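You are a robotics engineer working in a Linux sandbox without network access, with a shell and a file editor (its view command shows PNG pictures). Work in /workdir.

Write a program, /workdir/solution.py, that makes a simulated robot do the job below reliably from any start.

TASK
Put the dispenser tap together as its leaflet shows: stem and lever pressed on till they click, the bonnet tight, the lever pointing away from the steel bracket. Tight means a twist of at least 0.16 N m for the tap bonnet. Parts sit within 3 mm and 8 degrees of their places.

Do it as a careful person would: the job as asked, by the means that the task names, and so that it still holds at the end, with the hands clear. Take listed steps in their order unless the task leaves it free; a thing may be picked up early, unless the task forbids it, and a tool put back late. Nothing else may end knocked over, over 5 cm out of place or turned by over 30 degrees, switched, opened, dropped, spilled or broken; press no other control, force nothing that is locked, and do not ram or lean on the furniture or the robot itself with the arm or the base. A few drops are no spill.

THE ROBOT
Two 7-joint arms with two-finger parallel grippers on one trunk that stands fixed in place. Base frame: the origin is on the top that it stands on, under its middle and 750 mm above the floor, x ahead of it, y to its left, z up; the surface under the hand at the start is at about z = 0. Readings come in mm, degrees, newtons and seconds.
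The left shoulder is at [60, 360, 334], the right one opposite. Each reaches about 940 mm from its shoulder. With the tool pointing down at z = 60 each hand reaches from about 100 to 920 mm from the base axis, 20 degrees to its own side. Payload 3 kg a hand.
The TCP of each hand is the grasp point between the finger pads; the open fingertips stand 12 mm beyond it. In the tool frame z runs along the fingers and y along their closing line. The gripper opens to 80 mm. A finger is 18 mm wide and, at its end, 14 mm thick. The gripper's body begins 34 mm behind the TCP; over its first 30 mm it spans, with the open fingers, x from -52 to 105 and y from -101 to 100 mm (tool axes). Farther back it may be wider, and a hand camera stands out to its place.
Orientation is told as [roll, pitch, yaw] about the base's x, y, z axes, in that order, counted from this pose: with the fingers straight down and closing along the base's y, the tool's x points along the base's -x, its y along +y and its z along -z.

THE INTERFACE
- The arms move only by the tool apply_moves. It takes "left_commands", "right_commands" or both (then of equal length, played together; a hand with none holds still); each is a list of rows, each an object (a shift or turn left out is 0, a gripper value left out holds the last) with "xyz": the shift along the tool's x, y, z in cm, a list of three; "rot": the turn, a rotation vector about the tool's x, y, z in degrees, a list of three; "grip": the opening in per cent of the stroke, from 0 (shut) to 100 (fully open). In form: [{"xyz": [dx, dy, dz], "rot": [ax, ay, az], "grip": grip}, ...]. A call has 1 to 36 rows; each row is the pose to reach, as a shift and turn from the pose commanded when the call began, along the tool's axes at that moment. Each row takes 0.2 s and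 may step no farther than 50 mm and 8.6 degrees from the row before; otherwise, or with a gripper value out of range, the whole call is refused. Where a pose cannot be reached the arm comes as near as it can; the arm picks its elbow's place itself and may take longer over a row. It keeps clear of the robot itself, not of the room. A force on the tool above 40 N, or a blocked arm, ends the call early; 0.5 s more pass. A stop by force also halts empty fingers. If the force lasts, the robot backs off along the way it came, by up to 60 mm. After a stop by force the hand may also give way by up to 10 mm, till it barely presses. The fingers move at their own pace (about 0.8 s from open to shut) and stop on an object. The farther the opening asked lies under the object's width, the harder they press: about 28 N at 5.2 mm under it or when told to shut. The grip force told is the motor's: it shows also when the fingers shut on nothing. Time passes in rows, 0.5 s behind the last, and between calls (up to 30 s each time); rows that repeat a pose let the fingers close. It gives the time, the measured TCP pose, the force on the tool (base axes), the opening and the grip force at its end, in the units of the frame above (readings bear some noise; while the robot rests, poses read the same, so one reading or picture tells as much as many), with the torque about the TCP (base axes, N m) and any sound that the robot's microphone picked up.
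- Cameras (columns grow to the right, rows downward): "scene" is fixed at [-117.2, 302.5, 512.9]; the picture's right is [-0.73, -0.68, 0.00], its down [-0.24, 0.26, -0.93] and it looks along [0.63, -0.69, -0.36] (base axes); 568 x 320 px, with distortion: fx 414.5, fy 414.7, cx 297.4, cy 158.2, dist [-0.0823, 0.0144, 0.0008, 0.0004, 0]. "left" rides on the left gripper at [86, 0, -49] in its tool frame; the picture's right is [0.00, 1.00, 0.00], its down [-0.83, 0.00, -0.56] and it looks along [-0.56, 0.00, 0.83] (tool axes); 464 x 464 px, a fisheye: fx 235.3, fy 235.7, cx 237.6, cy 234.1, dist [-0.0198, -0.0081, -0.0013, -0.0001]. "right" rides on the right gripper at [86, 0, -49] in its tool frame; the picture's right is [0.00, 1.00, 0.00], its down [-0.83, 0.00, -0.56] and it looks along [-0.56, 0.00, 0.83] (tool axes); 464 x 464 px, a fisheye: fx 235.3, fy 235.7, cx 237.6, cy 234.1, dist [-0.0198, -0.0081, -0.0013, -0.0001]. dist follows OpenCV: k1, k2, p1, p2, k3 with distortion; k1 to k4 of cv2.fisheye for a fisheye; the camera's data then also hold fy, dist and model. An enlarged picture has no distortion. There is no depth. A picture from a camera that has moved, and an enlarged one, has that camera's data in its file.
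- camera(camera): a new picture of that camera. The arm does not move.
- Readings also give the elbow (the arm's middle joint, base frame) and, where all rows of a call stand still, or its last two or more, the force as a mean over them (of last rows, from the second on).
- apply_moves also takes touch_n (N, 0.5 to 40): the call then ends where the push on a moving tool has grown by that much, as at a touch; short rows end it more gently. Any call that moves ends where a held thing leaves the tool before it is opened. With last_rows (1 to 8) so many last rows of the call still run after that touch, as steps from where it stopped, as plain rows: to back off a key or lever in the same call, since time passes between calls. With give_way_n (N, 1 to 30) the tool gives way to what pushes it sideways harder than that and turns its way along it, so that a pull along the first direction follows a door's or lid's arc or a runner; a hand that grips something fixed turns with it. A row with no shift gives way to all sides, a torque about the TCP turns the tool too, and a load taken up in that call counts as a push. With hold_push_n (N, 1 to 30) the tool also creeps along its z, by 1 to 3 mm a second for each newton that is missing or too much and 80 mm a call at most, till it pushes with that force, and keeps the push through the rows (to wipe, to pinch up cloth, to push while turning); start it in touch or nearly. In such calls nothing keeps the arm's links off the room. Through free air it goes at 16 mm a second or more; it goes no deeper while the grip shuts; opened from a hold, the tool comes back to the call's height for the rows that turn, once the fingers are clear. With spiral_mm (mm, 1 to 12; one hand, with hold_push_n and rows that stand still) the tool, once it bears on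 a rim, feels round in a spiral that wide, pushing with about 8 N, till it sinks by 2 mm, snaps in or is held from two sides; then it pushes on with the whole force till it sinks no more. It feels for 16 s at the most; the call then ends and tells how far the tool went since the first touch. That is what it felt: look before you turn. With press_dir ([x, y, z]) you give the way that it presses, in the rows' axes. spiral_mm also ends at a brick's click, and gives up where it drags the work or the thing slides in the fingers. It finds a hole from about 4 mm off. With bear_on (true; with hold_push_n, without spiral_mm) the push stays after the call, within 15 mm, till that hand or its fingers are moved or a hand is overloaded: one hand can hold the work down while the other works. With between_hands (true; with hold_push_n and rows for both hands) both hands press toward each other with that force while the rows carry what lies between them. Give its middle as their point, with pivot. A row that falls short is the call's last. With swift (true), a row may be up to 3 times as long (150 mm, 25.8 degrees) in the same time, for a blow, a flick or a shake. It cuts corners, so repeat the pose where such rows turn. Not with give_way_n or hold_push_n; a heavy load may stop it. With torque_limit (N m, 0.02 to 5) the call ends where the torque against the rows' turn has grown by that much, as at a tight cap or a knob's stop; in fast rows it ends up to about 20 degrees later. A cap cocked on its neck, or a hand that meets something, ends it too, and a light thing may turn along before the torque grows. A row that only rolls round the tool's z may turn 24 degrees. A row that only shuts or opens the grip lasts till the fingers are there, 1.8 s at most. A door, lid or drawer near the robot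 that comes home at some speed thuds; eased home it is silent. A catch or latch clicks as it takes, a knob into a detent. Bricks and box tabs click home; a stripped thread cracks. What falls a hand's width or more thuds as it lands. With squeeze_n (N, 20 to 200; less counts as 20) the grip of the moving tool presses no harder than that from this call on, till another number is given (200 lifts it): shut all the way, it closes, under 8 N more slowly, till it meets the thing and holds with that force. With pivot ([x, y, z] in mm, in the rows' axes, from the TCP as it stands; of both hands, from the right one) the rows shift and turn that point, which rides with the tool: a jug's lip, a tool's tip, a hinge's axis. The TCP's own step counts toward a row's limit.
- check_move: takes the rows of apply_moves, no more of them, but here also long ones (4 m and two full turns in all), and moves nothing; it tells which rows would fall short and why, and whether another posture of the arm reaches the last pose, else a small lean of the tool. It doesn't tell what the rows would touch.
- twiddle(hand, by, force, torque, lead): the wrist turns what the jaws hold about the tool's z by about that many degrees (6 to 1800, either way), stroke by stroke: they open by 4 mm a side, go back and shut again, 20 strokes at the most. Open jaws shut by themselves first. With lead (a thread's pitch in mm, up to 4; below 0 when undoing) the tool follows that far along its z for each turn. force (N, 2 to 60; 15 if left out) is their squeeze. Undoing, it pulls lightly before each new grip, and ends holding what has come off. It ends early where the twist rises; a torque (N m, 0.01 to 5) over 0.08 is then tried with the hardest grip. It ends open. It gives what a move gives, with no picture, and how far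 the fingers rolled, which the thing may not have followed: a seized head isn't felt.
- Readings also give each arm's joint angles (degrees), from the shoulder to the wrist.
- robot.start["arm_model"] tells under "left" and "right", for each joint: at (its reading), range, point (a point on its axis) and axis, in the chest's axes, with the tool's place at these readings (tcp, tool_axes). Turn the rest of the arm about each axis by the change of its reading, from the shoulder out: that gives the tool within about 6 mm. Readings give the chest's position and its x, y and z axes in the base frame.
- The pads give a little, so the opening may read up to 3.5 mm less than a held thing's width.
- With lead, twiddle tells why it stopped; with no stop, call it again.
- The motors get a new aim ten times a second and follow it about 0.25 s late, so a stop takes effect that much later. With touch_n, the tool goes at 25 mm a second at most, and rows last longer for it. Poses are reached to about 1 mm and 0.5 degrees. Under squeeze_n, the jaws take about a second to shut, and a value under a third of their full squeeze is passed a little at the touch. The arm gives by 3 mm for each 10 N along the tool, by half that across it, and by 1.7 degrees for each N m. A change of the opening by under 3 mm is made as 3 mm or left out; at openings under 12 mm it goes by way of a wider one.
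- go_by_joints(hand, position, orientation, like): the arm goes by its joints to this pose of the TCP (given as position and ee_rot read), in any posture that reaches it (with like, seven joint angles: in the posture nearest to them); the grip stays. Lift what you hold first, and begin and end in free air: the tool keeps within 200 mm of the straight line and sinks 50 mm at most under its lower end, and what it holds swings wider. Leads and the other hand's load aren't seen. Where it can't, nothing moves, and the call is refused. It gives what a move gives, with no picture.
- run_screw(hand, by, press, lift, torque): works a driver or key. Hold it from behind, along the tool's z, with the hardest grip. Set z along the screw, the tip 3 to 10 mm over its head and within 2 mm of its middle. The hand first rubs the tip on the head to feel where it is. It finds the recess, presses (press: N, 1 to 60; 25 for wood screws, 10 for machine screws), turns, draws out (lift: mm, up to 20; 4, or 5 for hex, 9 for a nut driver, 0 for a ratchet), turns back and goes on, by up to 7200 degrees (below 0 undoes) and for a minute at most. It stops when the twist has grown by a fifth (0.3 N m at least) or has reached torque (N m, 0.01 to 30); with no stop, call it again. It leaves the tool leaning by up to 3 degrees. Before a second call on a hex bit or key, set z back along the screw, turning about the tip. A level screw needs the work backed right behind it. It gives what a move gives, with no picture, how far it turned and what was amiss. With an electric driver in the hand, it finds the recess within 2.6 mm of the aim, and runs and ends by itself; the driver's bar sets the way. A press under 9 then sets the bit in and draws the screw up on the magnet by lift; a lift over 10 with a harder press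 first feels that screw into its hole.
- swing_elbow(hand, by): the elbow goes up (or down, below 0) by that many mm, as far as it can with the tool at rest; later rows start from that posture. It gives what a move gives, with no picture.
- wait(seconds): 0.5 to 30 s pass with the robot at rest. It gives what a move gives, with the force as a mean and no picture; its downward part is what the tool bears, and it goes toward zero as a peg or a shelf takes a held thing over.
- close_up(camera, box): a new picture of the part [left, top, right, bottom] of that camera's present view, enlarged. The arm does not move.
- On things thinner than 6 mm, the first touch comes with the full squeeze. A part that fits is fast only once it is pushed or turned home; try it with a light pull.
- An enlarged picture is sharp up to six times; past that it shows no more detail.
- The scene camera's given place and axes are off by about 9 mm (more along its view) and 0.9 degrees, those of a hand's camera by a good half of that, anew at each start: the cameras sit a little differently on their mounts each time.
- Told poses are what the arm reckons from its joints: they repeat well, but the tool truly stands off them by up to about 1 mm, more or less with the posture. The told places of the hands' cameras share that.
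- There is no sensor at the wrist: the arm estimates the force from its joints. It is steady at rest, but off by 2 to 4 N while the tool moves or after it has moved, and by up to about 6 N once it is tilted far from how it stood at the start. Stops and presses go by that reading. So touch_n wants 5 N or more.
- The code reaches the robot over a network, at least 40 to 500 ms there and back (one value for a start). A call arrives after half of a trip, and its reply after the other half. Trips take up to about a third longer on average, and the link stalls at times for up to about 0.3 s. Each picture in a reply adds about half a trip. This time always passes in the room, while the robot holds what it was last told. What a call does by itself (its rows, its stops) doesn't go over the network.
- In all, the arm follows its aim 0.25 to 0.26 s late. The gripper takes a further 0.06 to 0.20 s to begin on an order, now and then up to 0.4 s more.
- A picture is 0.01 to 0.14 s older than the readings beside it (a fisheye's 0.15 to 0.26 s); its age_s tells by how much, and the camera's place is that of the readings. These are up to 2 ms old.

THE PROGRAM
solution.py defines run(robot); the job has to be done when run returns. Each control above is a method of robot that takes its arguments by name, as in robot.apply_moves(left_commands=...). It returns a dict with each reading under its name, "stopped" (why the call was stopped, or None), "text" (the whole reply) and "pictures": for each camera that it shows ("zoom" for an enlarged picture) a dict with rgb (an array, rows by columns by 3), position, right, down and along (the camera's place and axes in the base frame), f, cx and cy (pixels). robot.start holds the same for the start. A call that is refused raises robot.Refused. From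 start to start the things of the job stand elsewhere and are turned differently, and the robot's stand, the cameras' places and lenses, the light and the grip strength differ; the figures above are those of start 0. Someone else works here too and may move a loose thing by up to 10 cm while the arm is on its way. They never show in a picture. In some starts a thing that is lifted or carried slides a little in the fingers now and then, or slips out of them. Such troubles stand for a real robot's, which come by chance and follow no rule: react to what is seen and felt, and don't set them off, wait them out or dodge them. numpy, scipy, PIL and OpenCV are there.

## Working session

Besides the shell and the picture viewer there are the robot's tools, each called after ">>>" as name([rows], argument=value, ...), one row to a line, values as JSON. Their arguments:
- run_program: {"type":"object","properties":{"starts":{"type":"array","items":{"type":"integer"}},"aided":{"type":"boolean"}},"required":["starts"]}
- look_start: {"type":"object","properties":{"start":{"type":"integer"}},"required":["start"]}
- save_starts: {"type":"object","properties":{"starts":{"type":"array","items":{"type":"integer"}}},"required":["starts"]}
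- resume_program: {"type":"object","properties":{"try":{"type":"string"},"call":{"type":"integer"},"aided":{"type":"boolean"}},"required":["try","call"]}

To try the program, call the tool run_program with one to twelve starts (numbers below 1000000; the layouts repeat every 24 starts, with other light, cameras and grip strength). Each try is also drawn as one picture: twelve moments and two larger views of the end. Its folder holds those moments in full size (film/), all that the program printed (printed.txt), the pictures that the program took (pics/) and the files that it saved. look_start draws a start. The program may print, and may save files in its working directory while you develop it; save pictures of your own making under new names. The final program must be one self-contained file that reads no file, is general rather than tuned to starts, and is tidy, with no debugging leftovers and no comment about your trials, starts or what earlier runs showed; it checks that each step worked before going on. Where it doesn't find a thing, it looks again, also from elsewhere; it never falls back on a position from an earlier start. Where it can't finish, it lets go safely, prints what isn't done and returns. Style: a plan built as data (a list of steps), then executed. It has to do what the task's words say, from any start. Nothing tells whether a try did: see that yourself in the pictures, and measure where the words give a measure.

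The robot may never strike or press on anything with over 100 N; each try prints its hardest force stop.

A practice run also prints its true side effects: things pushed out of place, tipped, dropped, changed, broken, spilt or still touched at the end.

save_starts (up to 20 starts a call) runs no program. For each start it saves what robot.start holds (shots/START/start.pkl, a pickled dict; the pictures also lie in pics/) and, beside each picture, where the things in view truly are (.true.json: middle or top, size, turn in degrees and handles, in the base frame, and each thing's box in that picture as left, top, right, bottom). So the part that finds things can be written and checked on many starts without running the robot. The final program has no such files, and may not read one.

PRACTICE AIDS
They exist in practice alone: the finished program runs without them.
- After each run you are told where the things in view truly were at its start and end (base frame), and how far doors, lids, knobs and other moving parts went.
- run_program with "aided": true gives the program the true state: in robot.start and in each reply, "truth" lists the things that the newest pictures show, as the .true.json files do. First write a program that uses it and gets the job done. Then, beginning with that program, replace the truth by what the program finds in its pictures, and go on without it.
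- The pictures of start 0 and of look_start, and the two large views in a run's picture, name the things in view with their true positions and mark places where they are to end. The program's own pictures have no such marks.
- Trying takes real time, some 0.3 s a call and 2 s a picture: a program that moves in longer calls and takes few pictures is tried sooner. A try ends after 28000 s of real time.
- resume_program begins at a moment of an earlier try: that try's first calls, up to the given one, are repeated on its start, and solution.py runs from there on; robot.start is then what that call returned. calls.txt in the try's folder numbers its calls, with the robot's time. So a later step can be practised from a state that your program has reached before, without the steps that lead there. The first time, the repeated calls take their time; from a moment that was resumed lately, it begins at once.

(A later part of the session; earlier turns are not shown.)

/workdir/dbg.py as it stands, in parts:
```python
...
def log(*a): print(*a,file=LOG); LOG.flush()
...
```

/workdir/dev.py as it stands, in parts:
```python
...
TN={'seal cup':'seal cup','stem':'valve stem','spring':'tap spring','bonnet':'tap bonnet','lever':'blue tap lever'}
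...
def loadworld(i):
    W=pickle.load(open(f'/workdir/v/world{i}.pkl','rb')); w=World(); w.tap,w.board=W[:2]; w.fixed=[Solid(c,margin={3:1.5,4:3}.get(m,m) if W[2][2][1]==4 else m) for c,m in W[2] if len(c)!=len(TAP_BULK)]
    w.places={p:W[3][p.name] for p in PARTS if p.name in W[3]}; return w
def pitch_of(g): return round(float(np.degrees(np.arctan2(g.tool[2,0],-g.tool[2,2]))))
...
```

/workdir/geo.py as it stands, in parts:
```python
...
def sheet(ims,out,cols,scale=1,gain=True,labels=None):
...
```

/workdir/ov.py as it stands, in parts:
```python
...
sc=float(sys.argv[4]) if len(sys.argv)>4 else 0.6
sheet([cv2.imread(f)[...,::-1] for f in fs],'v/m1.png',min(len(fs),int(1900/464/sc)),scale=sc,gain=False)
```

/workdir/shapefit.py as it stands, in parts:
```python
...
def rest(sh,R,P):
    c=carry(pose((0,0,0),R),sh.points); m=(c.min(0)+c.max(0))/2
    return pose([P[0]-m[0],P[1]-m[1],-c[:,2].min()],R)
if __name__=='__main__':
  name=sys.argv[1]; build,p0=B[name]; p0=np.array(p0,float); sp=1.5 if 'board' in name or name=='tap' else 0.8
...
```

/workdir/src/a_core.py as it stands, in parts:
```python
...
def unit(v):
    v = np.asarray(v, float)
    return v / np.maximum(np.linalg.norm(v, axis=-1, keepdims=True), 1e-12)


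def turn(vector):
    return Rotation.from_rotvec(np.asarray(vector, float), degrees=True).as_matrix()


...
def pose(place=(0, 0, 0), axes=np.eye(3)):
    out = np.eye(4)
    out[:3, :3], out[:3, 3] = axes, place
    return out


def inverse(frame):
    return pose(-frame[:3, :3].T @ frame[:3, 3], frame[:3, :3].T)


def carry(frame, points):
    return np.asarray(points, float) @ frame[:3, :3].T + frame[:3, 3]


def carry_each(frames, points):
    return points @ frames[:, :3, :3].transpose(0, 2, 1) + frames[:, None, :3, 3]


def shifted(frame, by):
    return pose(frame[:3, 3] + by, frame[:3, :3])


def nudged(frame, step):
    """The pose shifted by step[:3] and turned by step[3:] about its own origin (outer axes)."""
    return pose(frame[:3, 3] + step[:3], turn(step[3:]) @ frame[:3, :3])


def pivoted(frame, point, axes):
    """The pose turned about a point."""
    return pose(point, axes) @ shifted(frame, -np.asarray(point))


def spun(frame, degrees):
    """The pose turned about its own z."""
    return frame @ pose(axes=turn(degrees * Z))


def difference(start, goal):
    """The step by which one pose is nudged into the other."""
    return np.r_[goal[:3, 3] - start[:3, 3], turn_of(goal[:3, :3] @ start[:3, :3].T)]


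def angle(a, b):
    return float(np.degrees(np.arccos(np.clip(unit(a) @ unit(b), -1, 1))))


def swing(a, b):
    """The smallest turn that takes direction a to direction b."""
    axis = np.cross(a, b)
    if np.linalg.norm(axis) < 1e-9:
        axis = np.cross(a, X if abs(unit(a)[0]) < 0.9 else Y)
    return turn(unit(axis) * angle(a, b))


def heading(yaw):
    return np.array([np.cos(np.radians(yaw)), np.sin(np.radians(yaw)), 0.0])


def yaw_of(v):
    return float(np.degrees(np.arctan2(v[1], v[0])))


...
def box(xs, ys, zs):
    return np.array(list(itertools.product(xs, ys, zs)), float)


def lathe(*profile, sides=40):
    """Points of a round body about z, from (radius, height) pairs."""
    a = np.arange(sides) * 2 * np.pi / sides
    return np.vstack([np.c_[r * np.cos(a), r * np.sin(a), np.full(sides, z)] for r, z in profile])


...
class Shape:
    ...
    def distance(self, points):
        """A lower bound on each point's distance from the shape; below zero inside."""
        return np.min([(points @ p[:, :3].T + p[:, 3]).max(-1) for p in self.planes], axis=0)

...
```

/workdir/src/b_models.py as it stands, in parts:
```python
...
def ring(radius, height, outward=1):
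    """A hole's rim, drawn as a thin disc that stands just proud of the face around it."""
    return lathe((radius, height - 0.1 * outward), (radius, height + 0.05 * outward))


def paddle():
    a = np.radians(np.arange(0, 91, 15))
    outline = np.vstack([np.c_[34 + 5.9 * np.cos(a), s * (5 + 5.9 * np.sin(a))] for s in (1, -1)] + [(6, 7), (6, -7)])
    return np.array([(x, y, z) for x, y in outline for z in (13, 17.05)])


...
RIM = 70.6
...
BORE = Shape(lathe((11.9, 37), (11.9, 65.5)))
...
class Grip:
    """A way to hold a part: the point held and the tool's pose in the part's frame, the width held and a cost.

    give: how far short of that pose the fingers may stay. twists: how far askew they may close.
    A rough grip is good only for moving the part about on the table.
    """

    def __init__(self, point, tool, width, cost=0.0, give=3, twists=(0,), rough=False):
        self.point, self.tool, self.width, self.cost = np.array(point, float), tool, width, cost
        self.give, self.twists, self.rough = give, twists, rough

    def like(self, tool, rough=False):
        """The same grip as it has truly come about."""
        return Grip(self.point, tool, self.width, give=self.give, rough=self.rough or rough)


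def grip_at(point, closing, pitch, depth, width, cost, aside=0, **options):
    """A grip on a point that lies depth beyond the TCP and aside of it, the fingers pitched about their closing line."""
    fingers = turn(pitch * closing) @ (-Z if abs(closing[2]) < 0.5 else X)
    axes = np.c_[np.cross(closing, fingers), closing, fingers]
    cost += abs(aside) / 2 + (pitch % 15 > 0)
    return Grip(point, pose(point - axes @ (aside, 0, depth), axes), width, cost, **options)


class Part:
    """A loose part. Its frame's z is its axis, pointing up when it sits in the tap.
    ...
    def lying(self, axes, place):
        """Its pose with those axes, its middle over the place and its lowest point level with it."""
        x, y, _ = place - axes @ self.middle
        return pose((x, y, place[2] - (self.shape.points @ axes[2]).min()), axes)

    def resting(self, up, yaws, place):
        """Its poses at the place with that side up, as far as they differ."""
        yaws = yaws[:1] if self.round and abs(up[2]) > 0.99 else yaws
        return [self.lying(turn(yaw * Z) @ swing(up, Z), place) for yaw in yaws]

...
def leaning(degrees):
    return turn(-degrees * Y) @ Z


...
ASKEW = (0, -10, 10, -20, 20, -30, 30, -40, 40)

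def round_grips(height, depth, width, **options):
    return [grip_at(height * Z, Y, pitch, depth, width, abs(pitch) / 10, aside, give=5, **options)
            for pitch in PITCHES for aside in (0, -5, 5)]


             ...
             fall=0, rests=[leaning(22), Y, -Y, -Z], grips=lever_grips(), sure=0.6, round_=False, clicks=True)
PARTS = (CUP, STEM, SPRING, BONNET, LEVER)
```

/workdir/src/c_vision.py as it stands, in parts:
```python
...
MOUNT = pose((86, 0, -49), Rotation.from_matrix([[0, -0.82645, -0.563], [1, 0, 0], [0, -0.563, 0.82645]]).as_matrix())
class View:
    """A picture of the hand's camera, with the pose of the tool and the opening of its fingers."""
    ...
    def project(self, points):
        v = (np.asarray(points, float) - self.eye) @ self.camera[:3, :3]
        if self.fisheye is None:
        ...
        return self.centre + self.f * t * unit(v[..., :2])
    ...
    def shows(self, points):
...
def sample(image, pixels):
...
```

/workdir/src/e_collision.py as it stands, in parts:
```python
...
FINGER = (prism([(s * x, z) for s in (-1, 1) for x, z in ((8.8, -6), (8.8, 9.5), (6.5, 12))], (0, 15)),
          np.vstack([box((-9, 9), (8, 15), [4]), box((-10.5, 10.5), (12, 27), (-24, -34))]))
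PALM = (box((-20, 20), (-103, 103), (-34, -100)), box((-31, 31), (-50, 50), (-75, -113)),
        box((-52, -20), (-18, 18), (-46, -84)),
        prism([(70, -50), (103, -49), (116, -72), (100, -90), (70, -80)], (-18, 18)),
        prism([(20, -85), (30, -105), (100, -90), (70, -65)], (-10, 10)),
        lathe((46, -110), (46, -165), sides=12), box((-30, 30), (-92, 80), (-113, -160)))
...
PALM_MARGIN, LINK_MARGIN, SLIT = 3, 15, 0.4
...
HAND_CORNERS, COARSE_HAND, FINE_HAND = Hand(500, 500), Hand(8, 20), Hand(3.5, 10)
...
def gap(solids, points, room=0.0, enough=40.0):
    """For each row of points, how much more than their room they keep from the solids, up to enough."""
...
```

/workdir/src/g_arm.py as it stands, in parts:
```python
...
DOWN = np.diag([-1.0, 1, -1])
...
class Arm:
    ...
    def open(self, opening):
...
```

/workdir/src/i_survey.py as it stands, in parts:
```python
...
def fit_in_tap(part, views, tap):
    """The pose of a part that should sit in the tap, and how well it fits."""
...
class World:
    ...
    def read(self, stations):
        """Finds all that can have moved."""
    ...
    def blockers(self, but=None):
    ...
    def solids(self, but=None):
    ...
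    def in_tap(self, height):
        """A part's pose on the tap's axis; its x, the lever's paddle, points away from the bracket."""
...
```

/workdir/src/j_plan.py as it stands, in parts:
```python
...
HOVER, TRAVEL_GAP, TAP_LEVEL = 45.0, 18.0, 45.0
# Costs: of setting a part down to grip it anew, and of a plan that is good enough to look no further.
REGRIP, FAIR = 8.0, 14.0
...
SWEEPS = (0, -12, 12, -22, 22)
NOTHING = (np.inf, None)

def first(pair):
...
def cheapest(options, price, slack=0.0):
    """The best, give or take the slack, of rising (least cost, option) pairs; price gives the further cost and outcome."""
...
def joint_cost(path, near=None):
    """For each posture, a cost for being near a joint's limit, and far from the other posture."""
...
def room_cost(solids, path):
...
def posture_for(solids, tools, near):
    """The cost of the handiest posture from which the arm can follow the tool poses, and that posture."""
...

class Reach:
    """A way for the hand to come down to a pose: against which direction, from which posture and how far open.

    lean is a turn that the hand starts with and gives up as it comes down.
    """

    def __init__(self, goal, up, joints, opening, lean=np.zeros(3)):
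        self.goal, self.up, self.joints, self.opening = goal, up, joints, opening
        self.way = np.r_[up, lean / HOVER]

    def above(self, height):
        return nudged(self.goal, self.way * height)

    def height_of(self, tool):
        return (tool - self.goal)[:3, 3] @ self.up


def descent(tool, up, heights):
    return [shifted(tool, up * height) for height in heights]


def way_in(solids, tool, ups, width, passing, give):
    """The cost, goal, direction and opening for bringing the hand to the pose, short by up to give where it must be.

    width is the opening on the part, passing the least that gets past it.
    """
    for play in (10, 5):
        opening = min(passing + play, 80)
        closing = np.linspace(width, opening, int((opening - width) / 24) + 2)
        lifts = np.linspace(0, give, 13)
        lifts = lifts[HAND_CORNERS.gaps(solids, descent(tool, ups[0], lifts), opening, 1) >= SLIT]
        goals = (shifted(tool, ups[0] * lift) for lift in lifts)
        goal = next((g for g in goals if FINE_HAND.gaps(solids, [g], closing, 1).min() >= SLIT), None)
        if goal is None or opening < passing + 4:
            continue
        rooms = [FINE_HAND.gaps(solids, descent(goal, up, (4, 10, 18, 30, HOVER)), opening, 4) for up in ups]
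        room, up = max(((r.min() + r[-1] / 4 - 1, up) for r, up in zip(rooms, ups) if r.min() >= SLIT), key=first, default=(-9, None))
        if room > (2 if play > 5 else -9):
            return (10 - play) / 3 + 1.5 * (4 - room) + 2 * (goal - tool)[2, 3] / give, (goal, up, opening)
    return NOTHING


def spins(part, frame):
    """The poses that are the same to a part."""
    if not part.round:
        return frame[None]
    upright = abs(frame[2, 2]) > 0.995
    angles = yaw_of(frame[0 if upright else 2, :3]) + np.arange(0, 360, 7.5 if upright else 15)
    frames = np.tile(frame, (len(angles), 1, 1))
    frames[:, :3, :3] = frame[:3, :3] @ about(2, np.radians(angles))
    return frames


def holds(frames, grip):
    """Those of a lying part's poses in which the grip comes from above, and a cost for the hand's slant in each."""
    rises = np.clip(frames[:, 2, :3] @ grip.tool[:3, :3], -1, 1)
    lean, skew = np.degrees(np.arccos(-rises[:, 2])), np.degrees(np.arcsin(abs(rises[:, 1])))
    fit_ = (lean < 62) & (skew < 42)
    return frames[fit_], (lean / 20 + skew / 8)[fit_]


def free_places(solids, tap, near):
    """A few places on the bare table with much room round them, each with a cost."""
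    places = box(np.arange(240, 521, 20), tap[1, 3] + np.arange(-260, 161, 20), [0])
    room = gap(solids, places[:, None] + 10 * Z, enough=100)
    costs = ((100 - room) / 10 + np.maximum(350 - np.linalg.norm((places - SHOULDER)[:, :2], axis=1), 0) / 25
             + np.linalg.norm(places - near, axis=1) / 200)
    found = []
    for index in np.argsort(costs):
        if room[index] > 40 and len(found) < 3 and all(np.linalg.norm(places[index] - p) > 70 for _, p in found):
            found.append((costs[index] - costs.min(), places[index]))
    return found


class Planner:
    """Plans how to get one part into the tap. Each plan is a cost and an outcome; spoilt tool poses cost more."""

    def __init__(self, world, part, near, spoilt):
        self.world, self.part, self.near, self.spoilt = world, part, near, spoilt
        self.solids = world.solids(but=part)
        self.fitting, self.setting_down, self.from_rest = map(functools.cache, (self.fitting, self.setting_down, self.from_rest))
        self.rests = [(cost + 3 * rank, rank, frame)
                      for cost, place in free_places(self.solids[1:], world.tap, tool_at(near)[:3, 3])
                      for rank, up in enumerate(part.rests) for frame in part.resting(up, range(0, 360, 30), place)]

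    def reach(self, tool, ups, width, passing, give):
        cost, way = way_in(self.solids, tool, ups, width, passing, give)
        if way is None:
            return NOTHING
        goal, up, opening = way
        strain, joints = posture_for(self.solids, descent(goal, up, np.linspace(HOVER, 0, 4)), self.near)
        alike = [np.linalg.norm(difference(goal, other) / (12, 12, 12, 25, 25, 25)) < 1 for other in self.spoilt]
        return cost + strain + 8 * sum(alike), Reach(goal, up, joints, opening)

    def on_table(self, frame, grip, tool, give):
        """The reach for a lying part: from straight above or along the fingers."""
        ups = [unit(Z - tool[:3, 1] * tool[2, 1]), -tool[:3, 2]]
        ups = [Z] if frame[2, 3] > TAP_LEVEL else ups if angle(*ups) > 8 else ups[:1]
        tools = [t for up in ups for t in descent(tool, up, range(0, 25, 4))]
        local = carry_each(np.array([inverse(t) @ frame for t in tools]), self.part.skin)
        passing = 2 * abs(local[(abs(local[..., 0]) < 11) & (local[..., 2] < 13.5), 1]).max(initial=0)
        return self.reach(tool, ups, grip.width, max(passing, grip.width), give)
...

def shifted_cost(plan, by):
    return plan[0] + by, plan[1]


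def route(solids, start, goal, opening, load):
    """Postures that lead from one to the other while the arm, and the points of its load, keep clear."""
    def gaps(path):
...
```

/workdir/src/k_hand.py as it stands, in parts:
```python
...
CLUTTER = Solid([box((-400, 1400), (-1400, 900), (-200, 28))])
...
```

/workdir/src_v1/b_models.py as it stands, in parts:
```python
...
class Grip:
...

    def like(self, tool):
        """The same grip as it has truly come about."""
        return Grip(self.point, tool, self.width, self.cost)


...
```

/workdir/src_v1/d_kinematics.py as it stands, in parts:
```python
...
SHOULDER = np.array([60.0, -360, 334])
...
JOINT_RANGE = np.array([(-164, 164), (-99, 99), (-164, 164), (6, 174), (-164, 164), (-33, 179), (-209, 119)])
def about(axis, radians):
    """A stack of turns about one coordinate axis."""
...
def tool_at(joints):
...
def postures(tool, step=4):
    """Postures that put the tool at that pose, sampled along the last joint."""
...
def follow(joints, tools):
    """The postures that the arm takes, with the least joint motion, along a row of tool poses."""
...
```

```bash
cd /workdir && cp -r src src_v2 && python3 - <<'E'
import re
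def sub(path,old,new,count=1):
    s=open(path).read(); assert old in s,(path,old[:60]); open(path,'w').write(s.replace(old,new,count))
def cut(path,start,end,new):
    s=open(path).read(); a=s.index(start); b=s.index(end,a) if end else len(s); open(path,'w').write(s[:a]+new+s[b:])
B='src/b_models.py'
sub(B,'''    A rough grip is good only for moving the part about on the table.
''','''    In a rough grip the part may sit anyhow, so it is good only for taking the part to a roomier place.
''')
sub(B,'''    def like(self, tool, rough=False):
        """The same grip as it has truly come about."""
        return Grip(self.point, tool, self.width, give=self.give, rough=self.rough or rough)''','''    def like(self, tool):
        """The same grip as it has truly come about."""
        return Grip(self.point, tool, self.width, give=self.give, rough=self.rough)''')
cut(B,'def round_grips','PARTS = (','''def round_grips(height, depth, width, cost=0, give=5):
    return [grip_at(height * Z, Y, pitch, depth, width, cost + abs(pitch) / 10, aside, give=give)
            for pitch in PITCHES for aside in (0, -5, 5)]


def stem_grips():
    return [grip_at(height * Z, Y, pitch, 7.5, 6.8, cost + abs(abs(pitch) - 85) / 8, twists=ASKEW)
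            for height, cost in ((27, 0), (31, 1.5), (36, 4)) for pitch in PITCHES]


def lever_grips():
    """By the hub, where the paddle leaves the pads ten degrees of play, or by its two faces."""
    places = [((0, 0, 10), heading(90 + by), 17.9, abs(by) / 6, dict(give=8, twists={0, by, 2 * by, 3 * by}))
              for by in (0, -10, 10)] + [((0, 0, 9), Z, 18.1, 5, dict(twists=ASKEW[:3]))]
    return [grip_at(np.array(point), side * closing, pitch, 6, width, cost + abs(pitch) / 10, aside, **options)
            for point, closing, width, cost, options in places
            for side in (1, -1) for pitch in PITCHES for aside in (0, -5, 5)]


CUP = Part("seal cup", [lathe((5.8, 0), (9.9, 5.8), (9.9, 20))], [ring(4.8, 20)], heights=(46, 46, 67.5, RIM), fall=20,
           rests=[Z, X, -Z], grips=round_grips(17, 7, 19.8, give=3) + round_grips(9, 7, 19.8, 2), sure=0.65, soft=5)
STEM = Part("stem", [lathe((2.3, 0), (3.4, 1.2), (3.4, 9.3), sides=24), lathe((7.4, 8.85), (7.4, 10.85)),
                     lathe((3.4, 10.4), (3.4, 38.2), (2.8, 38.9), sides=24)], [], heights=(57.2, 58, 62, RIM), fall=0,
            rests=[leaning(98.2)], grips=stem_grips(), sure=0.52, clicks=True)
SPRING = Part("spring", [lathe((6, 0), (6.5, 0.7), (6.5, 11.4))], [ring(5.35, 11.4), ring(5.35, 0, -1)],
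              heights=(68, 68, 90, 96), fall=12, rests=[Z, X], grips=round_grips(7.5, 7, 13.6), sure=0.55, sway=0.2)
BONNET = Part("bonnet", [lathe((18, 0), (18, 13.1), (11.5, 20.8))], [ring(3.9, 20.8), ring(14.3, 0, -1)],
              heights=(63.3, 67.8, 73, 96), fall=3, rests=[Z, X, -Z], grips=round_grips(8, 5, 36), sure=0.6)
LEVER = Part("lever", [lathe((8.95, 0), (8.95, 17.1), (8, 18.1)), paddle()], [ring(4, 0, -1)], heights=(84.2, 85.3, 90, 96),
             fall=2, rests=[leaning(22), Y, -Y, -Z], grips=lever_grips(), sure=0.6, round_=False, clicks=True)
''')
J='src/j_plan.py'
cut(J,'# Costs: of setting','NOTHING =','''# Costs: of setting a part down to grip it anew, of a plan that is good enough to look no further, and of a rough grip.
REGRIP, FAIR, ROUGH = 8.0, 14.0, 34.0
''')
cut(J,'class Reach','def descent','''class Reach:
    """A way for the hand to come down to a pose: against which direction, from which height and posture, how far open.

    lean is a turn that the hand starts with and gives up as it comes down.
    """

    def __init__(self, goal, up, hover, joints, opening, lean=np.zeros(3)):
        self.goal, self.up, self.hover, self.joints, self.opening = goal, up, hover, joints, opening
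        self.way = np.r_[up, lean / hover]

    def above(self, height):
        return nudged(self.goal, self.way * height)

    def height_of(self, tool):
        return (tool - self.goal)[:3, 3] @ self.up


''')
sub(J,'def way_in(solids, tool, ups, width, passing, give):','def way_in(solids, tool, ups, hover, width, passing, give):')
sub(J,'descent(goal, up, (4, 10, 18, 30, HOVER))','descent(goal, up, hover * np.array([0.1, 0.22, 0.4, 0.65, 1]))')
cut(J,'def spins','def holds','''def spins(part, frame):
    """The poses that are the same to a part."""
    if not part.round:
        return frame[None]
    sides = [frame, frame @ pose(Z * 12, DOWN)] if part is SPRING else [frame]
    upright = abs(frame[2, 2]) > 0.995
    return np.array([spun(side, yaw_of(side[0 if upright else 2, :3]) + by)
                     for side in sides for by in np.arange(0, 360, 7.5 if upright else 15)])


def settled(part, frame):
    """The pose into which a part drops when it is let go just over the table."""
    same, up = max(itertools.product(spins(part, frame), part.rests), key=lambda pair: pair[0][2, :3] @ pair[1])
    return part.lying(swing(same[:3, :3] @ up, Z) @ same[:3, :3], carry(frame, part.middle) * (1, 1, 0))


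''')
cut(J,'def free_places','def shifted_cost','''def free_places(solids, tap, near):
    """A few places on the bare table with room round them for the fingers and the hand, each with a cost."""
    places = box(np.arange(220, 521, 15), tap[1, 3] + np.arange(-270, 166, 15), [0])
    low, high = (gap(solids, places[:, None] + height * Z, enough=room) for height, room in ((10, 70), (55, 125)))
    costs = (-low / 8 - high / 10 + np.maximum(340 - np.linalg.norm((places - SHOULDER)[:, :2], axis=1), 0) / 20
             + np.linalg.norm(places - near, axis=1) / 200)
    found = []
    for index in np.argsort(costs):
        if low[index] > 36 and len(found) < 6 and all(np.linalg.norm(places[index] - p) > 55 for _, p in found):
            found.append((costs[index], places[index]))
    return [(cost - found[0][0], place) for cost, place in found]


def roomy(solids, options):
    """Of (cost, tool pose, opening, option) rows, the costs and options that leave the hand room, the cheapest first."""
    options = sorted(options, key=first)
    for start in range(0, len(options), 200):
        some = options[start:start + 200]
        for hand in (HAND_CORNERS, COARSE_HAND):
            if some:
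                _, tools, openings, _ = zip(*some)
                some = list(itertools.compress(some, hand.gaps(solids, tools, openings, 1) >= SLIT))
        yield from ((cost, option) for cost, _, _, option in some)


def pinched(local, aside=0.0, deeper=0.0, half=8.5):
    """For each row of points in the tool's frame, the least and the greatest y of those between the pads."""
    between_pads = (abs(local[..., 0] - aside) < half) & (local[..., 2] < 11.5 + deeper)
    return np.where(between_pads, local[..., 1], 40).min(1), np.where(between_pads, local[..., 1], -40).max(1)


def rough_grips(solids, part, frame):
    """Ways to take a cramped part anyhow, found by drawing hand poses ever closer round the best so far.

    A draw is the hand's yaw, skew and pitch and the place of its pads; one finger may sweep the part along.
    """
    points, middle = carry(frame, part.skin), carry(frame, part.middle)
    sweep_cost = 0.2 if points[:, 2].min() < 1.5 and middle[2] < 13 else 0.8

    def rate(draws):
        yaws = about(2, np.radians(draws[:, 0]))
        tools = np.tile(np.eye(4), (len(draws), 1, 1))
        tools[:, :3, :3] = yaws @ about(0, np.radians(draws[:, 1])) @ about(1, np.radians(draws[:, 2])) @ DOWN
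        tools[:, :3, 3] = middle + (yaws @ draws[:, 3:, None])[..., 0] - 7 * tools[:, :3, 2]
        local = (points - tools[:, None, :3, 3]) @ tools[:, :3, :3]
        low, high = pinched(local)
        left, right, shallow, deep = (np.diff(pinched(local, *by), axis=0)[0] for by in ((-2.5,), (2.5,), (0, -2), (0, 2)))
        opening = 2 * abs(np.array(pinched(local, 0, 30, 12))).max(0) + 5.5
        room = np.minimum(*(COARSE_HAND.gaps(solids, tools, o, 3) for o in (np.minimum(opening, 80), np.maximum(high - low, 0))))
        sweep = (low + high) / 2
        jam = gap(solids, points[::4] + 2 * Z - (sweep[:, None] * tools[:, :3, 1] * (1, 1, 0))[:, None], enough=0)
        cost = (abs(left - right) + deep - shallow + np.maximum(5 - high + low, 0) + abs(sweep) * sweep_cost - jam
                + abs(draws[:, 1:4]) @ (0.4, 0.05, 0.3) + 2 * (3 - room) + 15 * np.maximum(SLIT + 0.3 - room, 0)
                + 15 * np.maximum(opening - 81, 0))
        return cost, tools, high - low, sweep

    chance, found = np.random.default_rng(0), []
    for yaw, pitch in itertools.product(range(0, 360, 30), (-25, 25)):
        best = np.array([yaw, 0, pitch, 0, 0, 0]) + chance.normal(size=(80, 6)) * (12, 4, 16, 5, 10, 3)
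        for _ in range(12):
            draws = np.vstack([best[:10], chance.multivariate_normal(best.mean(0), 2 * np.cov(best.T) + 0.05 * np.eye(6), 70)])
            cost, tools, widths, sweeps = rate(draws)
            best, index = draws[np.argsort(cost)[:14]], cost.argmin()
        tool = tools[index]
        point = carry(inverse(frame) @ tool, (0, sweeps[index], 7))
        found.append((cost[index], (Grip(point, inverse(frame) @ tool, max(widths[index], 5), give=1.5, rough=True), tool)))
    return sorted((option for option in found if option[0] < 45), key=first)


class Planner:
    """Plans how to get one part into the tap. Each plan is a cost and an outcome; spoilt tool poses cost more."""

    def __init__(self, world, part, near, spoilt):
        self.world, self.part, self.near, self.spoilt = world, part, near, spoilt
        self.solids = world.solids(but=part)
        self.fitting, self.setting_down = map(functools.cache, (self.fitting, self.setting_down))
        self.places = free_places(self.solids[1:], world.tap, tool_at(near)[:3, 3])
        self.rests = [(cost + 3 * rank, frame, self.going_on(frame, rank)) for cost, place in self.places
                      for rank, up in enumerate(part.rests) for frame in part.resting(up, range(0, 360, 30), place)]

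    def reach(self, tool, ups, hover, width, passing, give):
        cost, way = way_in(self.solids, tool, ups, hover, width, passing, give)
        if way is None:
            return NOTHING
        goal, up, opening = way
        hover = max(hover - (goal - tool)[2, 3], 20)
        strain, joints = posture_for(self.solids, descent(goal, up, np.linspace(hover, 0, 4)), self.near)
        alike = [np.linalg.norm(difference(goal, other) / (12, 12, 12, 25, 25, 25)) < 1 for other in self.spoilt]
        return cost + strain + 8 * sum(alike), Reach(goal, up, hover, joints, opening)

    def on_table(self, frame, grip, tool, give):
        """The reach for a lying part: from straight above or along the fingers."""
        ups = [unit(Z - tool[:3, 1] * tool[2, 1]), -tool[:3, 2]]
        ups = [Z] if frame[2, 3] > TAP_LEVEL else ups if angle(*ups) > 8 else ups[:1]
        local = carry_each(np.array([inverse(t) @ frame for up in ups for t in descent(tool, up, range(0, 25, 4))]), self.part.skin)
        passing = 2 * abs(local[(abs(local[..., 0]) < 11) & (local[..., 2] < 13.5), 1]).max(initial=0)
        return self.reach(tool, ups, HOVER, grip.width, max(passing, grip.width), give)

    def at_tap(self, tools, hover, width, give):
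        """The reach for the handiest of some tool poses over the tap."""
        costs = [joint_cost(postures(tool, 8), self.near).min(initial=np.inf) for tool in tools]
        return cheapest([(costs[i], i) for i in np.argsort(costs)],
                        lambda i: shifted_cost(self.reach(tools[i], [Z], hover, width, width, give), -costs[i]), 3)

    def fitting(self, grip):
        """The reach that puts the part, held in that grip, into the tap."""
        part = self.part
        tools = [tool for tool in spins(part, self.world.in_tap(part.landing))[::2] @ grip.tool
                 if angle(tool[:3, 2], -Z) < 100 and abs(tool[2, 1]) < 0.7]
        if grip.rough or not tools:
            return NOTHING
        low_camera = max(45 - carry(tools[0], MOUNT[:3, 3])[2] + tools[0][2, 3], 0) / 10
        return shifted_cost(self.at_tap(tools, part.brink + 20 - part.landing, grip.width, max(part.fall, 0.1)), low_camera)

    def from_above(self, height, width, aside=0):
        """The reach that has the lowest edge of the fingertips at that height, aside of the tap's axis."""
        down = pose(self.world.in_tap(height)[:3, 3], DOWN)
        tools = [spun(down, yaw) @ pose(axes=turn(pitch * Y)) @ pose((6.5 * np.sign(pitch), aside, -12))
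                 for yaw in range(0, 360, 30) for pitch in (0, -14, 14)]
        return self.at_tap(tools, 20, width, 0.1)

    def turning(self, height, width, stroke):
        """The reach that has the fingers round the tap's axis, the wrist wound back so that it can roll by the stroke."""
        def leaned(joints, yaw):
            reach = Reach(tool_at(joints), Z, HOVER, None, width, 10 * heading(yaw))
            path = follow(joints, [reach.above(height) for height in np.linspace(0, HOVER, 4)[1:]])
            reach.joints = path[-1]
            return (joint_cost(path) + room_cost(self.solids, path)).max(), reach

        def price(joints):
            tools = [spun(tool_at(joints), by) for by in np.linspace(0, stroke, 11)]
            if FINE_HAND.gaps(self.solids, tools, width, 1).min() < SLIT:
                return NOTHING
            return min((leaned(joints, yaw) for yaw in range(0, 360, 60)), key=first)

        starts = postures(pose(self.world.in_tap(height + 12)[:3, 3], DOWN), 3)
        starts[:, 6] = JOINT_RANGE[6].mean() - stroke / 3
        costs = joint_cost(starts, self.near) + room_cost(self.solids, starts)
        return cheapest([(costs[i], starts[i]) for i in np.argsort(costs)[:30:2]], price)

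    def going_on(self, frame, rank=0):
        """A function that gives the cost of going on from a pose of rest."""
        return functools.cache(lambda: min(self.pick(frame, self.fitting, FAIR)[0], 30 + 10 * rank))

    def laying(self, grip, rests, give):
        """The best of some (cost, pose, cost of going on) for laying the part down: that pose and the reach for it."""
        def price(option):
            frame, onward = option
            cost, reach = self.on_table(frame, grip, frame @ grip.tool, give)
            return NOTHING if cost == np.inf else (cost + onward(), (frame, reach))

        options = [(REGRIP + cost, shifted(frame @ grip.tool, give * Z), grip.width + 5, (frame, onward))
                   for cost, frame, onward in rests]
        return cheapest(itertools.islice(roomy(self.solids, options), 80), price, FAIR)

    def setting_down(self, grip):
        """Lays the part down as it comes to rest by itself."""
        return self.laying(grip, [(cost + slant, same, onward) for cost, frame, onward in self.rests if not grip.rough
                                  for same, slant in zip(*holds(spins(self.part, frame)[::2], grip))], 3)

    def putting_back(self, grip, up):
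        """Lays the part down with that direction of the tool upward, however it then topples."""
        axes = swing(grip.tool[:3, :3] @ up, Z)
        frames = [(cost, self.part.lying(turn(yaw * Z) @ axes, place)) for cost, place in self.places for yaw in range(0, 360, 20)]
        return self.laying(grip, [(cost, frame, self.going_on(settled(self.part, frame))) for cost, frame in frames], 10)

    def pick(self, frame, onward, limit=np.inf):
        """The part's pose, the grip and the reach for picking it up; onward plans the grip's use."""
        frames, options, known = spins(self.part, frame), [], {}
        for grip in self.part.grips:
            for (same, slant), twist in itertools.product(zip(*holds(frames, grip)), grip.twists):
                cost = grip.cost + slant + abs(twist) / 6
                if cost < limit:
                    tool = pivoted(same @ grip.tool, carry(same, grip.point), about(2, np.radians(twist)))
                    options.append((cost, shifted(tool, grip.give * Z), grip.width + 5, (same, grip, tool)))

        def price(option):
            same, grip, tool = option
            cost, reach = NOTHING if known.get(grip) == np.inf else self.on_table(same, grip, tool, grip.give)
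            if cost < np.inf:
                known[grip] = onward(grip)[0]
            return cost + known.get(grip, 0), (same, grip, reach)

        return cheapest(roomy(self.solids, options), price, 4 if onward == self.fitting else FAIR + REGRIP)

    def grab(self, frame):
        """The same for a rough grip."""
        def price(option):
            grip, tool = option
            cost, reach = self.on_table(frame, grip, tool, grip.give)
            return ROUGH + cost, (frame, grip, reach)

        return cheapest(rough_grips(self.solids, self.part, frame), price, ROUGH + 4)

    def best_pick(self, frame):
        best = self.pick(frame, self.fitting)
        if best[0] > FAIR + REGRIP:
            best = min(best, self.pick(frame, self.setting_down), key=first)
        return best if best[0] < ROUGH + FAIR else min(best, self.grab(frame), key=first)


''')
E
cat > t5.py <<'E'
from dev import *
import time
for a in sys.argv[1:]:
    i=int(a.split(':')[0]); only=[int(k) for k in a.split(':')[1:]]
    w=loadworld(i); near=np.array([0,-20,0,140,0,40,0.]); o=[]
    for n,p in enumerate(PARTS):
        t=time.time(); s=''
        for k in range(4 if not only or n in only else 0):
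            P=Planner(w,p,near,[]); c,r=P.best_pick(w.places[p])
            if r is None: s+='NONE'; break
            same,g,re=r; near=re.joints; s+='%.0f%s p%d l%d w%d/%d '%(c,'R'*g.rough,pitch_of(g),angle(re.goal[:3,2],-Z),g.width,re.opening)
            a=P.fitting(g); b=P.setting_down(g) if a[0]>FAIR+REGRIP else NOTHING
            if min(a[0],b[0])==np.inf: b=P.putting_back(g,re.goal[2,:3])
            if min(a[0],b[0])==np.inf: s+='STUCK'; break
            nxt=a[1] if a[0]<=b[0] else b[1][1]
            try: route(P.solids+[CLUTTER],re.joints,nxt.joints,g.width,carry(inverse(g.tool),p.skin))
            except Failed: s+='ROUTE '
            near=nxt.joints
            if a[0]<=b[0]: break
            w.places[p]=settled(p,b[1][0]); s+='> '
        if s: o.append('%s %s%ds'%(p.name[:3],s,time.time()-t))
        w.places.pop(p); w.seated[p]=p.seat
    print(i,' | '.join(o),flush=True)
E
export OMP_NUM_THREADS=1; (python3 t5.py 7:1 18:1 22:1 & python3 t5.py 10:4 14:4 13:3 23:0; wait)
```

```text
10 lev 15 p15 l7 w17/39 0s
14 lev 41R p22 l34 w46/58 ROUTE > 9 p30 l9 w17/30 22s
7 ste 44R p-118 l11 w30/44 > 13 p90 l8 w6/16 25s
13 bon 50R p-27 l31 w29/42 > 6 p15 l15 w36/46 13s
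18 ste 37R p117 l4 w38/49 > 11 p85 l13 w6/20 17s
23 sea 45R p-18 l19 w20/47 > 7 p-15 l14 w19/29 15s
22 ste 34R p-155 l0 w39/49 > 10 p90 l8 w6/16 14s
```

```bash
cd /workdir && cat > t7.py <<'E'
from dev import *
import time
ims=[]
def zoomdraw(w,p,T,op,title):
    f=w.places[p]; c=carry(f,p.middle); out=[]
    for ax,(u,v) in enumerate(((-Y,-X),(-Y,-Z),(X,-Z))):
        s=2.2; im=np.full((500 if ax==0 else 250,500,3),240,np.uint8); o=np.array([250,250 if ax==0 else 215])
        px=lambda P:(np.c_[(P-c)@u,(P-c)@v]*s+o).astype(np.int32)
        def poly(cl,col,fill=True):
            h=cv2.convexHull(px(cl)); cv2.fillConvexPoly(im,h,col,cv2.LINE_AA) if fill else cv2.polylines(im,[h],True,col,1,cv2.LINE_AA)
        for so in w.solids(p)[(ax==0):]:
            for cl in so.shape.clouds:
                if ax and so.shape.distance(c[None])[0]>90: continue
                g=int(200-min(cl[:,2].max(),100)); poly(cl,(g,g,g),ax==0)
        for cl in p.bulk: poly(carry(f,cl),(230,160,0))
        for cl in PALM: poly(carry(T,cl),(255,0,0),False)
        for sd in (1,-1):
            for F in FINGER: poly(carry(T,(F+Y*op/2)*(1,sd,1)),(200,0,255),False)
        out.append(im)
    im=np.vstack(out); cv2.putText(im,title,(3,16),0,0.6,(0,0,200),2); return im
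if __name__=='__main__':
  for a in sys.argv[1:]:
    i,k=map(int,a.split(':')); w=loadworld(i); p=PARTS[k]
    for q in PARTS[:k]: w.places.pop(q); w.seated[q]=q.seat
    P=Planner(w,p,np.array([0,-20,0,140,0,40,0.]),[]); c,r=P.grab(w.places[p])
    ims.append(zoomdraw(w,p,r[2].goal,r[2].opening,a+' %.0f'%c))
  sheet(ims,'v/m1.png',len(ims),gain=False,scale=0.8)
E
OMP_NUM_THREADS=1 python3 t7.py 13:3 14:4 7:1 23:0
```

```text
(no output)
```

View /workdir/v/m1.png

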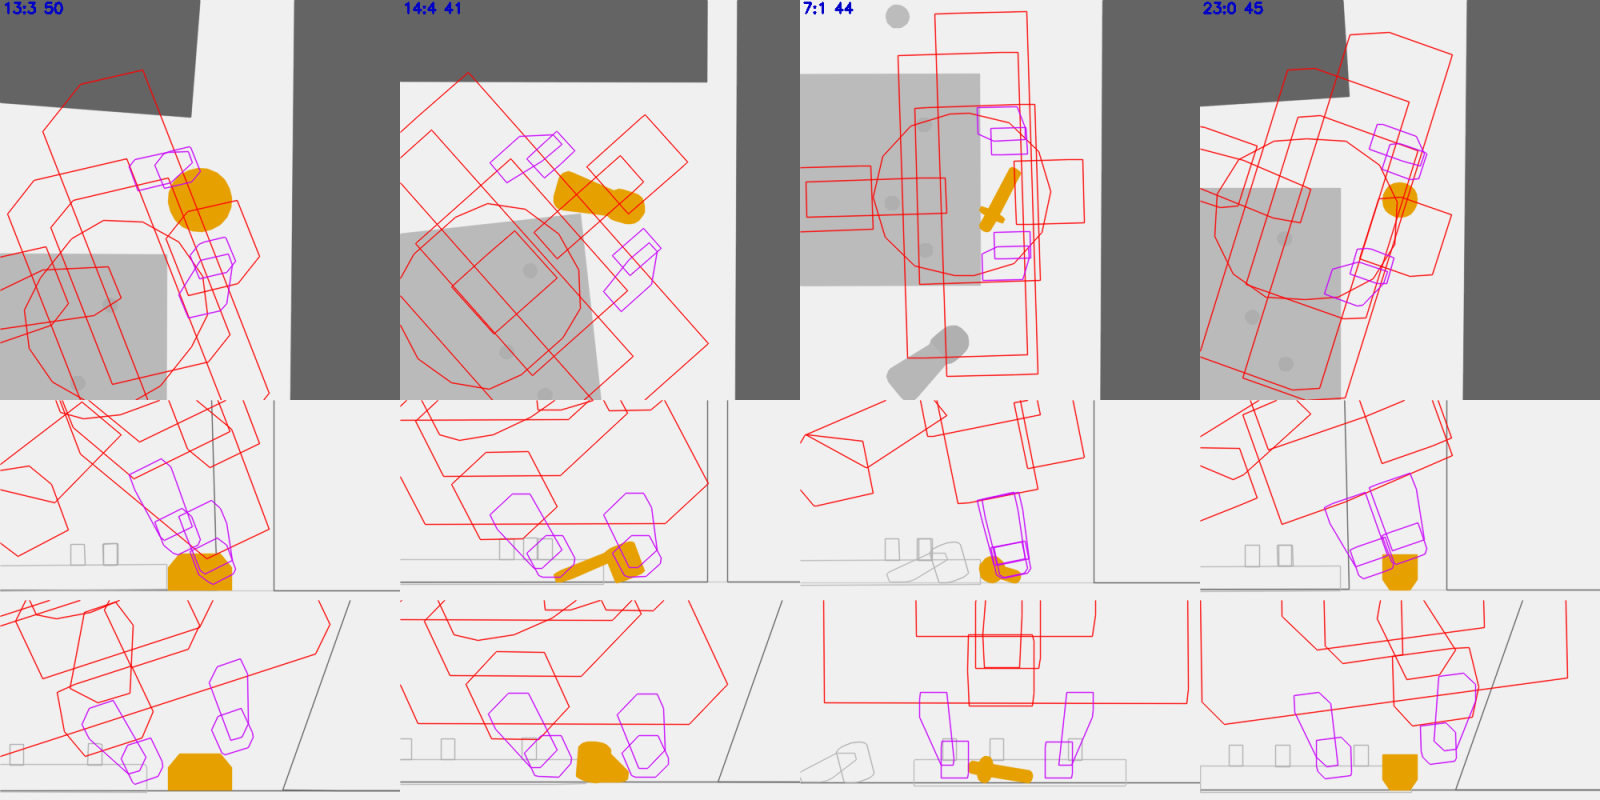

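```bash
cd /workdir && cat > ed.py <<'E'
def sub(path,old,new,count=1):
    path='/workdir/'+path; s=open(path).read(); assert old in s,(path,old[:60]); open(path,'w').write(s.replace(old,new,count))
def cut(path,start,end,new):
    path='/workdir/'+path; s=open(path).read(); a=s.index(start); b=s.index(end,a) if end else len(s); open(path,'w').write(s[:a]+new+s[b:])
A,B,C,D,E,G,H,I,J,K,L=['src/%s.py'%n for n in 'a_core b_models c_vision d_kinematics e_collision g_arm h_eye i_survey j_plan k_hand l_job'.split()]
E
cat > t10.py <<'E'
from dev import *
N={p.name:p for p in PARTS}
for r in sorted(glob.glob('runs/02[34]_*')):
    out=[]
    for f in sorted(glob.glob(r+'/o*.pkl')):
        o=pickle.load(open(f,'rb'))
        if not o['label'].startswith('in') or o['extra'][0] not in('seal cup','spring'): continue
        p=N[o['extra'][0]]; tap=o['tap']; v=View(o['pic'],o['tool'],o['op'],inverse(o['tool'])@o['camera']); v.blockers.append((BORE,tap))
        if p is SPRING: v.blockers+=[(STEM.shape,shifted(tap,Z*STEM.seat))]
        fr,s=fit_in_tap(p,[v],tap)
        P=carry(shifted(tap,Z*CUP.seat),lathe((6.5,20),(8.5,20))); P=P[v.shows(P)]
        col=np.log(v.rgb+8.); t=np.median(sample(col.astype(np.float32),v.project(P)[None])[0],0)-np.median(col.reshape(-1,3),0)
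        there=np.linalg.norm(np.array(o['truth'][TN[p.name]]['centre'][:2])-tap[:2,3])<9
        out.append('%s%s %.2f z%.0f t%.0f%s'%(p.name[:2],'+' if there else '-',s,fr[2,3],angle(fr[:3,2],Z),' rg%.2f'%(t[0]-t[1]) if p is CUP else ''))
    print(r[-6:],' | '.join(out[:12]))
E
OMP_NUM_THREADS=1 python3 t10.py
```

```text
tart16 se+ 0.55 z46 t1 rg0.52 | sp+ 0.74 z70 t0
start0 se- 0.49 z50 t0 rg0.00 | se- 0.41 z59 t19 rg-0.10 | se- 0.44 z49 t0 rg0.00 | se- 0.42 z59 t21 rg0.01 | se- 0.40 z56 t16 rg-0.07 | se- 0.43 z54 t20 rg0.02 | se- 0.55 z60 t9 rg0.00 | se- 0.46 z57 t19 rg-0.09 | se- 0.36 z58 t24 rg-0.02 | se- 0.60 z46 t14 rg-0.08 | se- 0.41 z58 t27 rg0.00 | se- 0.33 z51 t10 rg-0.08
start1 se+ 0.46 z45 t19 rg0.64 | se+ 0.77 z45 t0 rg0.59 | sp- 0.35 z69 t22 | sp- 0.39 z67 t25 | sp- 0.34 z69 t14 | sp- 0.35 z69 t21 | sp- 0.37 z69 t18 | sp- 0.38 z68 t27 | sp+ 0.73 z69 t0
start2 se+ 0.56 z47 t0 rg0.73
start3 se+ 0.66 z46 t0 rg0.61 | sp+ 0.67 z66 t0
start4 se+ 0.56 z59 t22 rg0.69 | se+ 0.76 z60 t15 rg0.63 | se+ 0.82 z58 t14 rg0.61 | se+ 0.58 z60 t20 rg0.68 | se+ 0.49 z46 t0 rg0.64 | se+ 0.52 z47 t0 rg0.66
start5 se+ 0.42 z46 t20 rg0.63 | sp- 0.37 z68 t17 | sp- 0.40 z68 t26 | sp- 0.48 z68 t14 | sp- 0.36 z71 t21 | sp+ 0.73 z69 t0
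```

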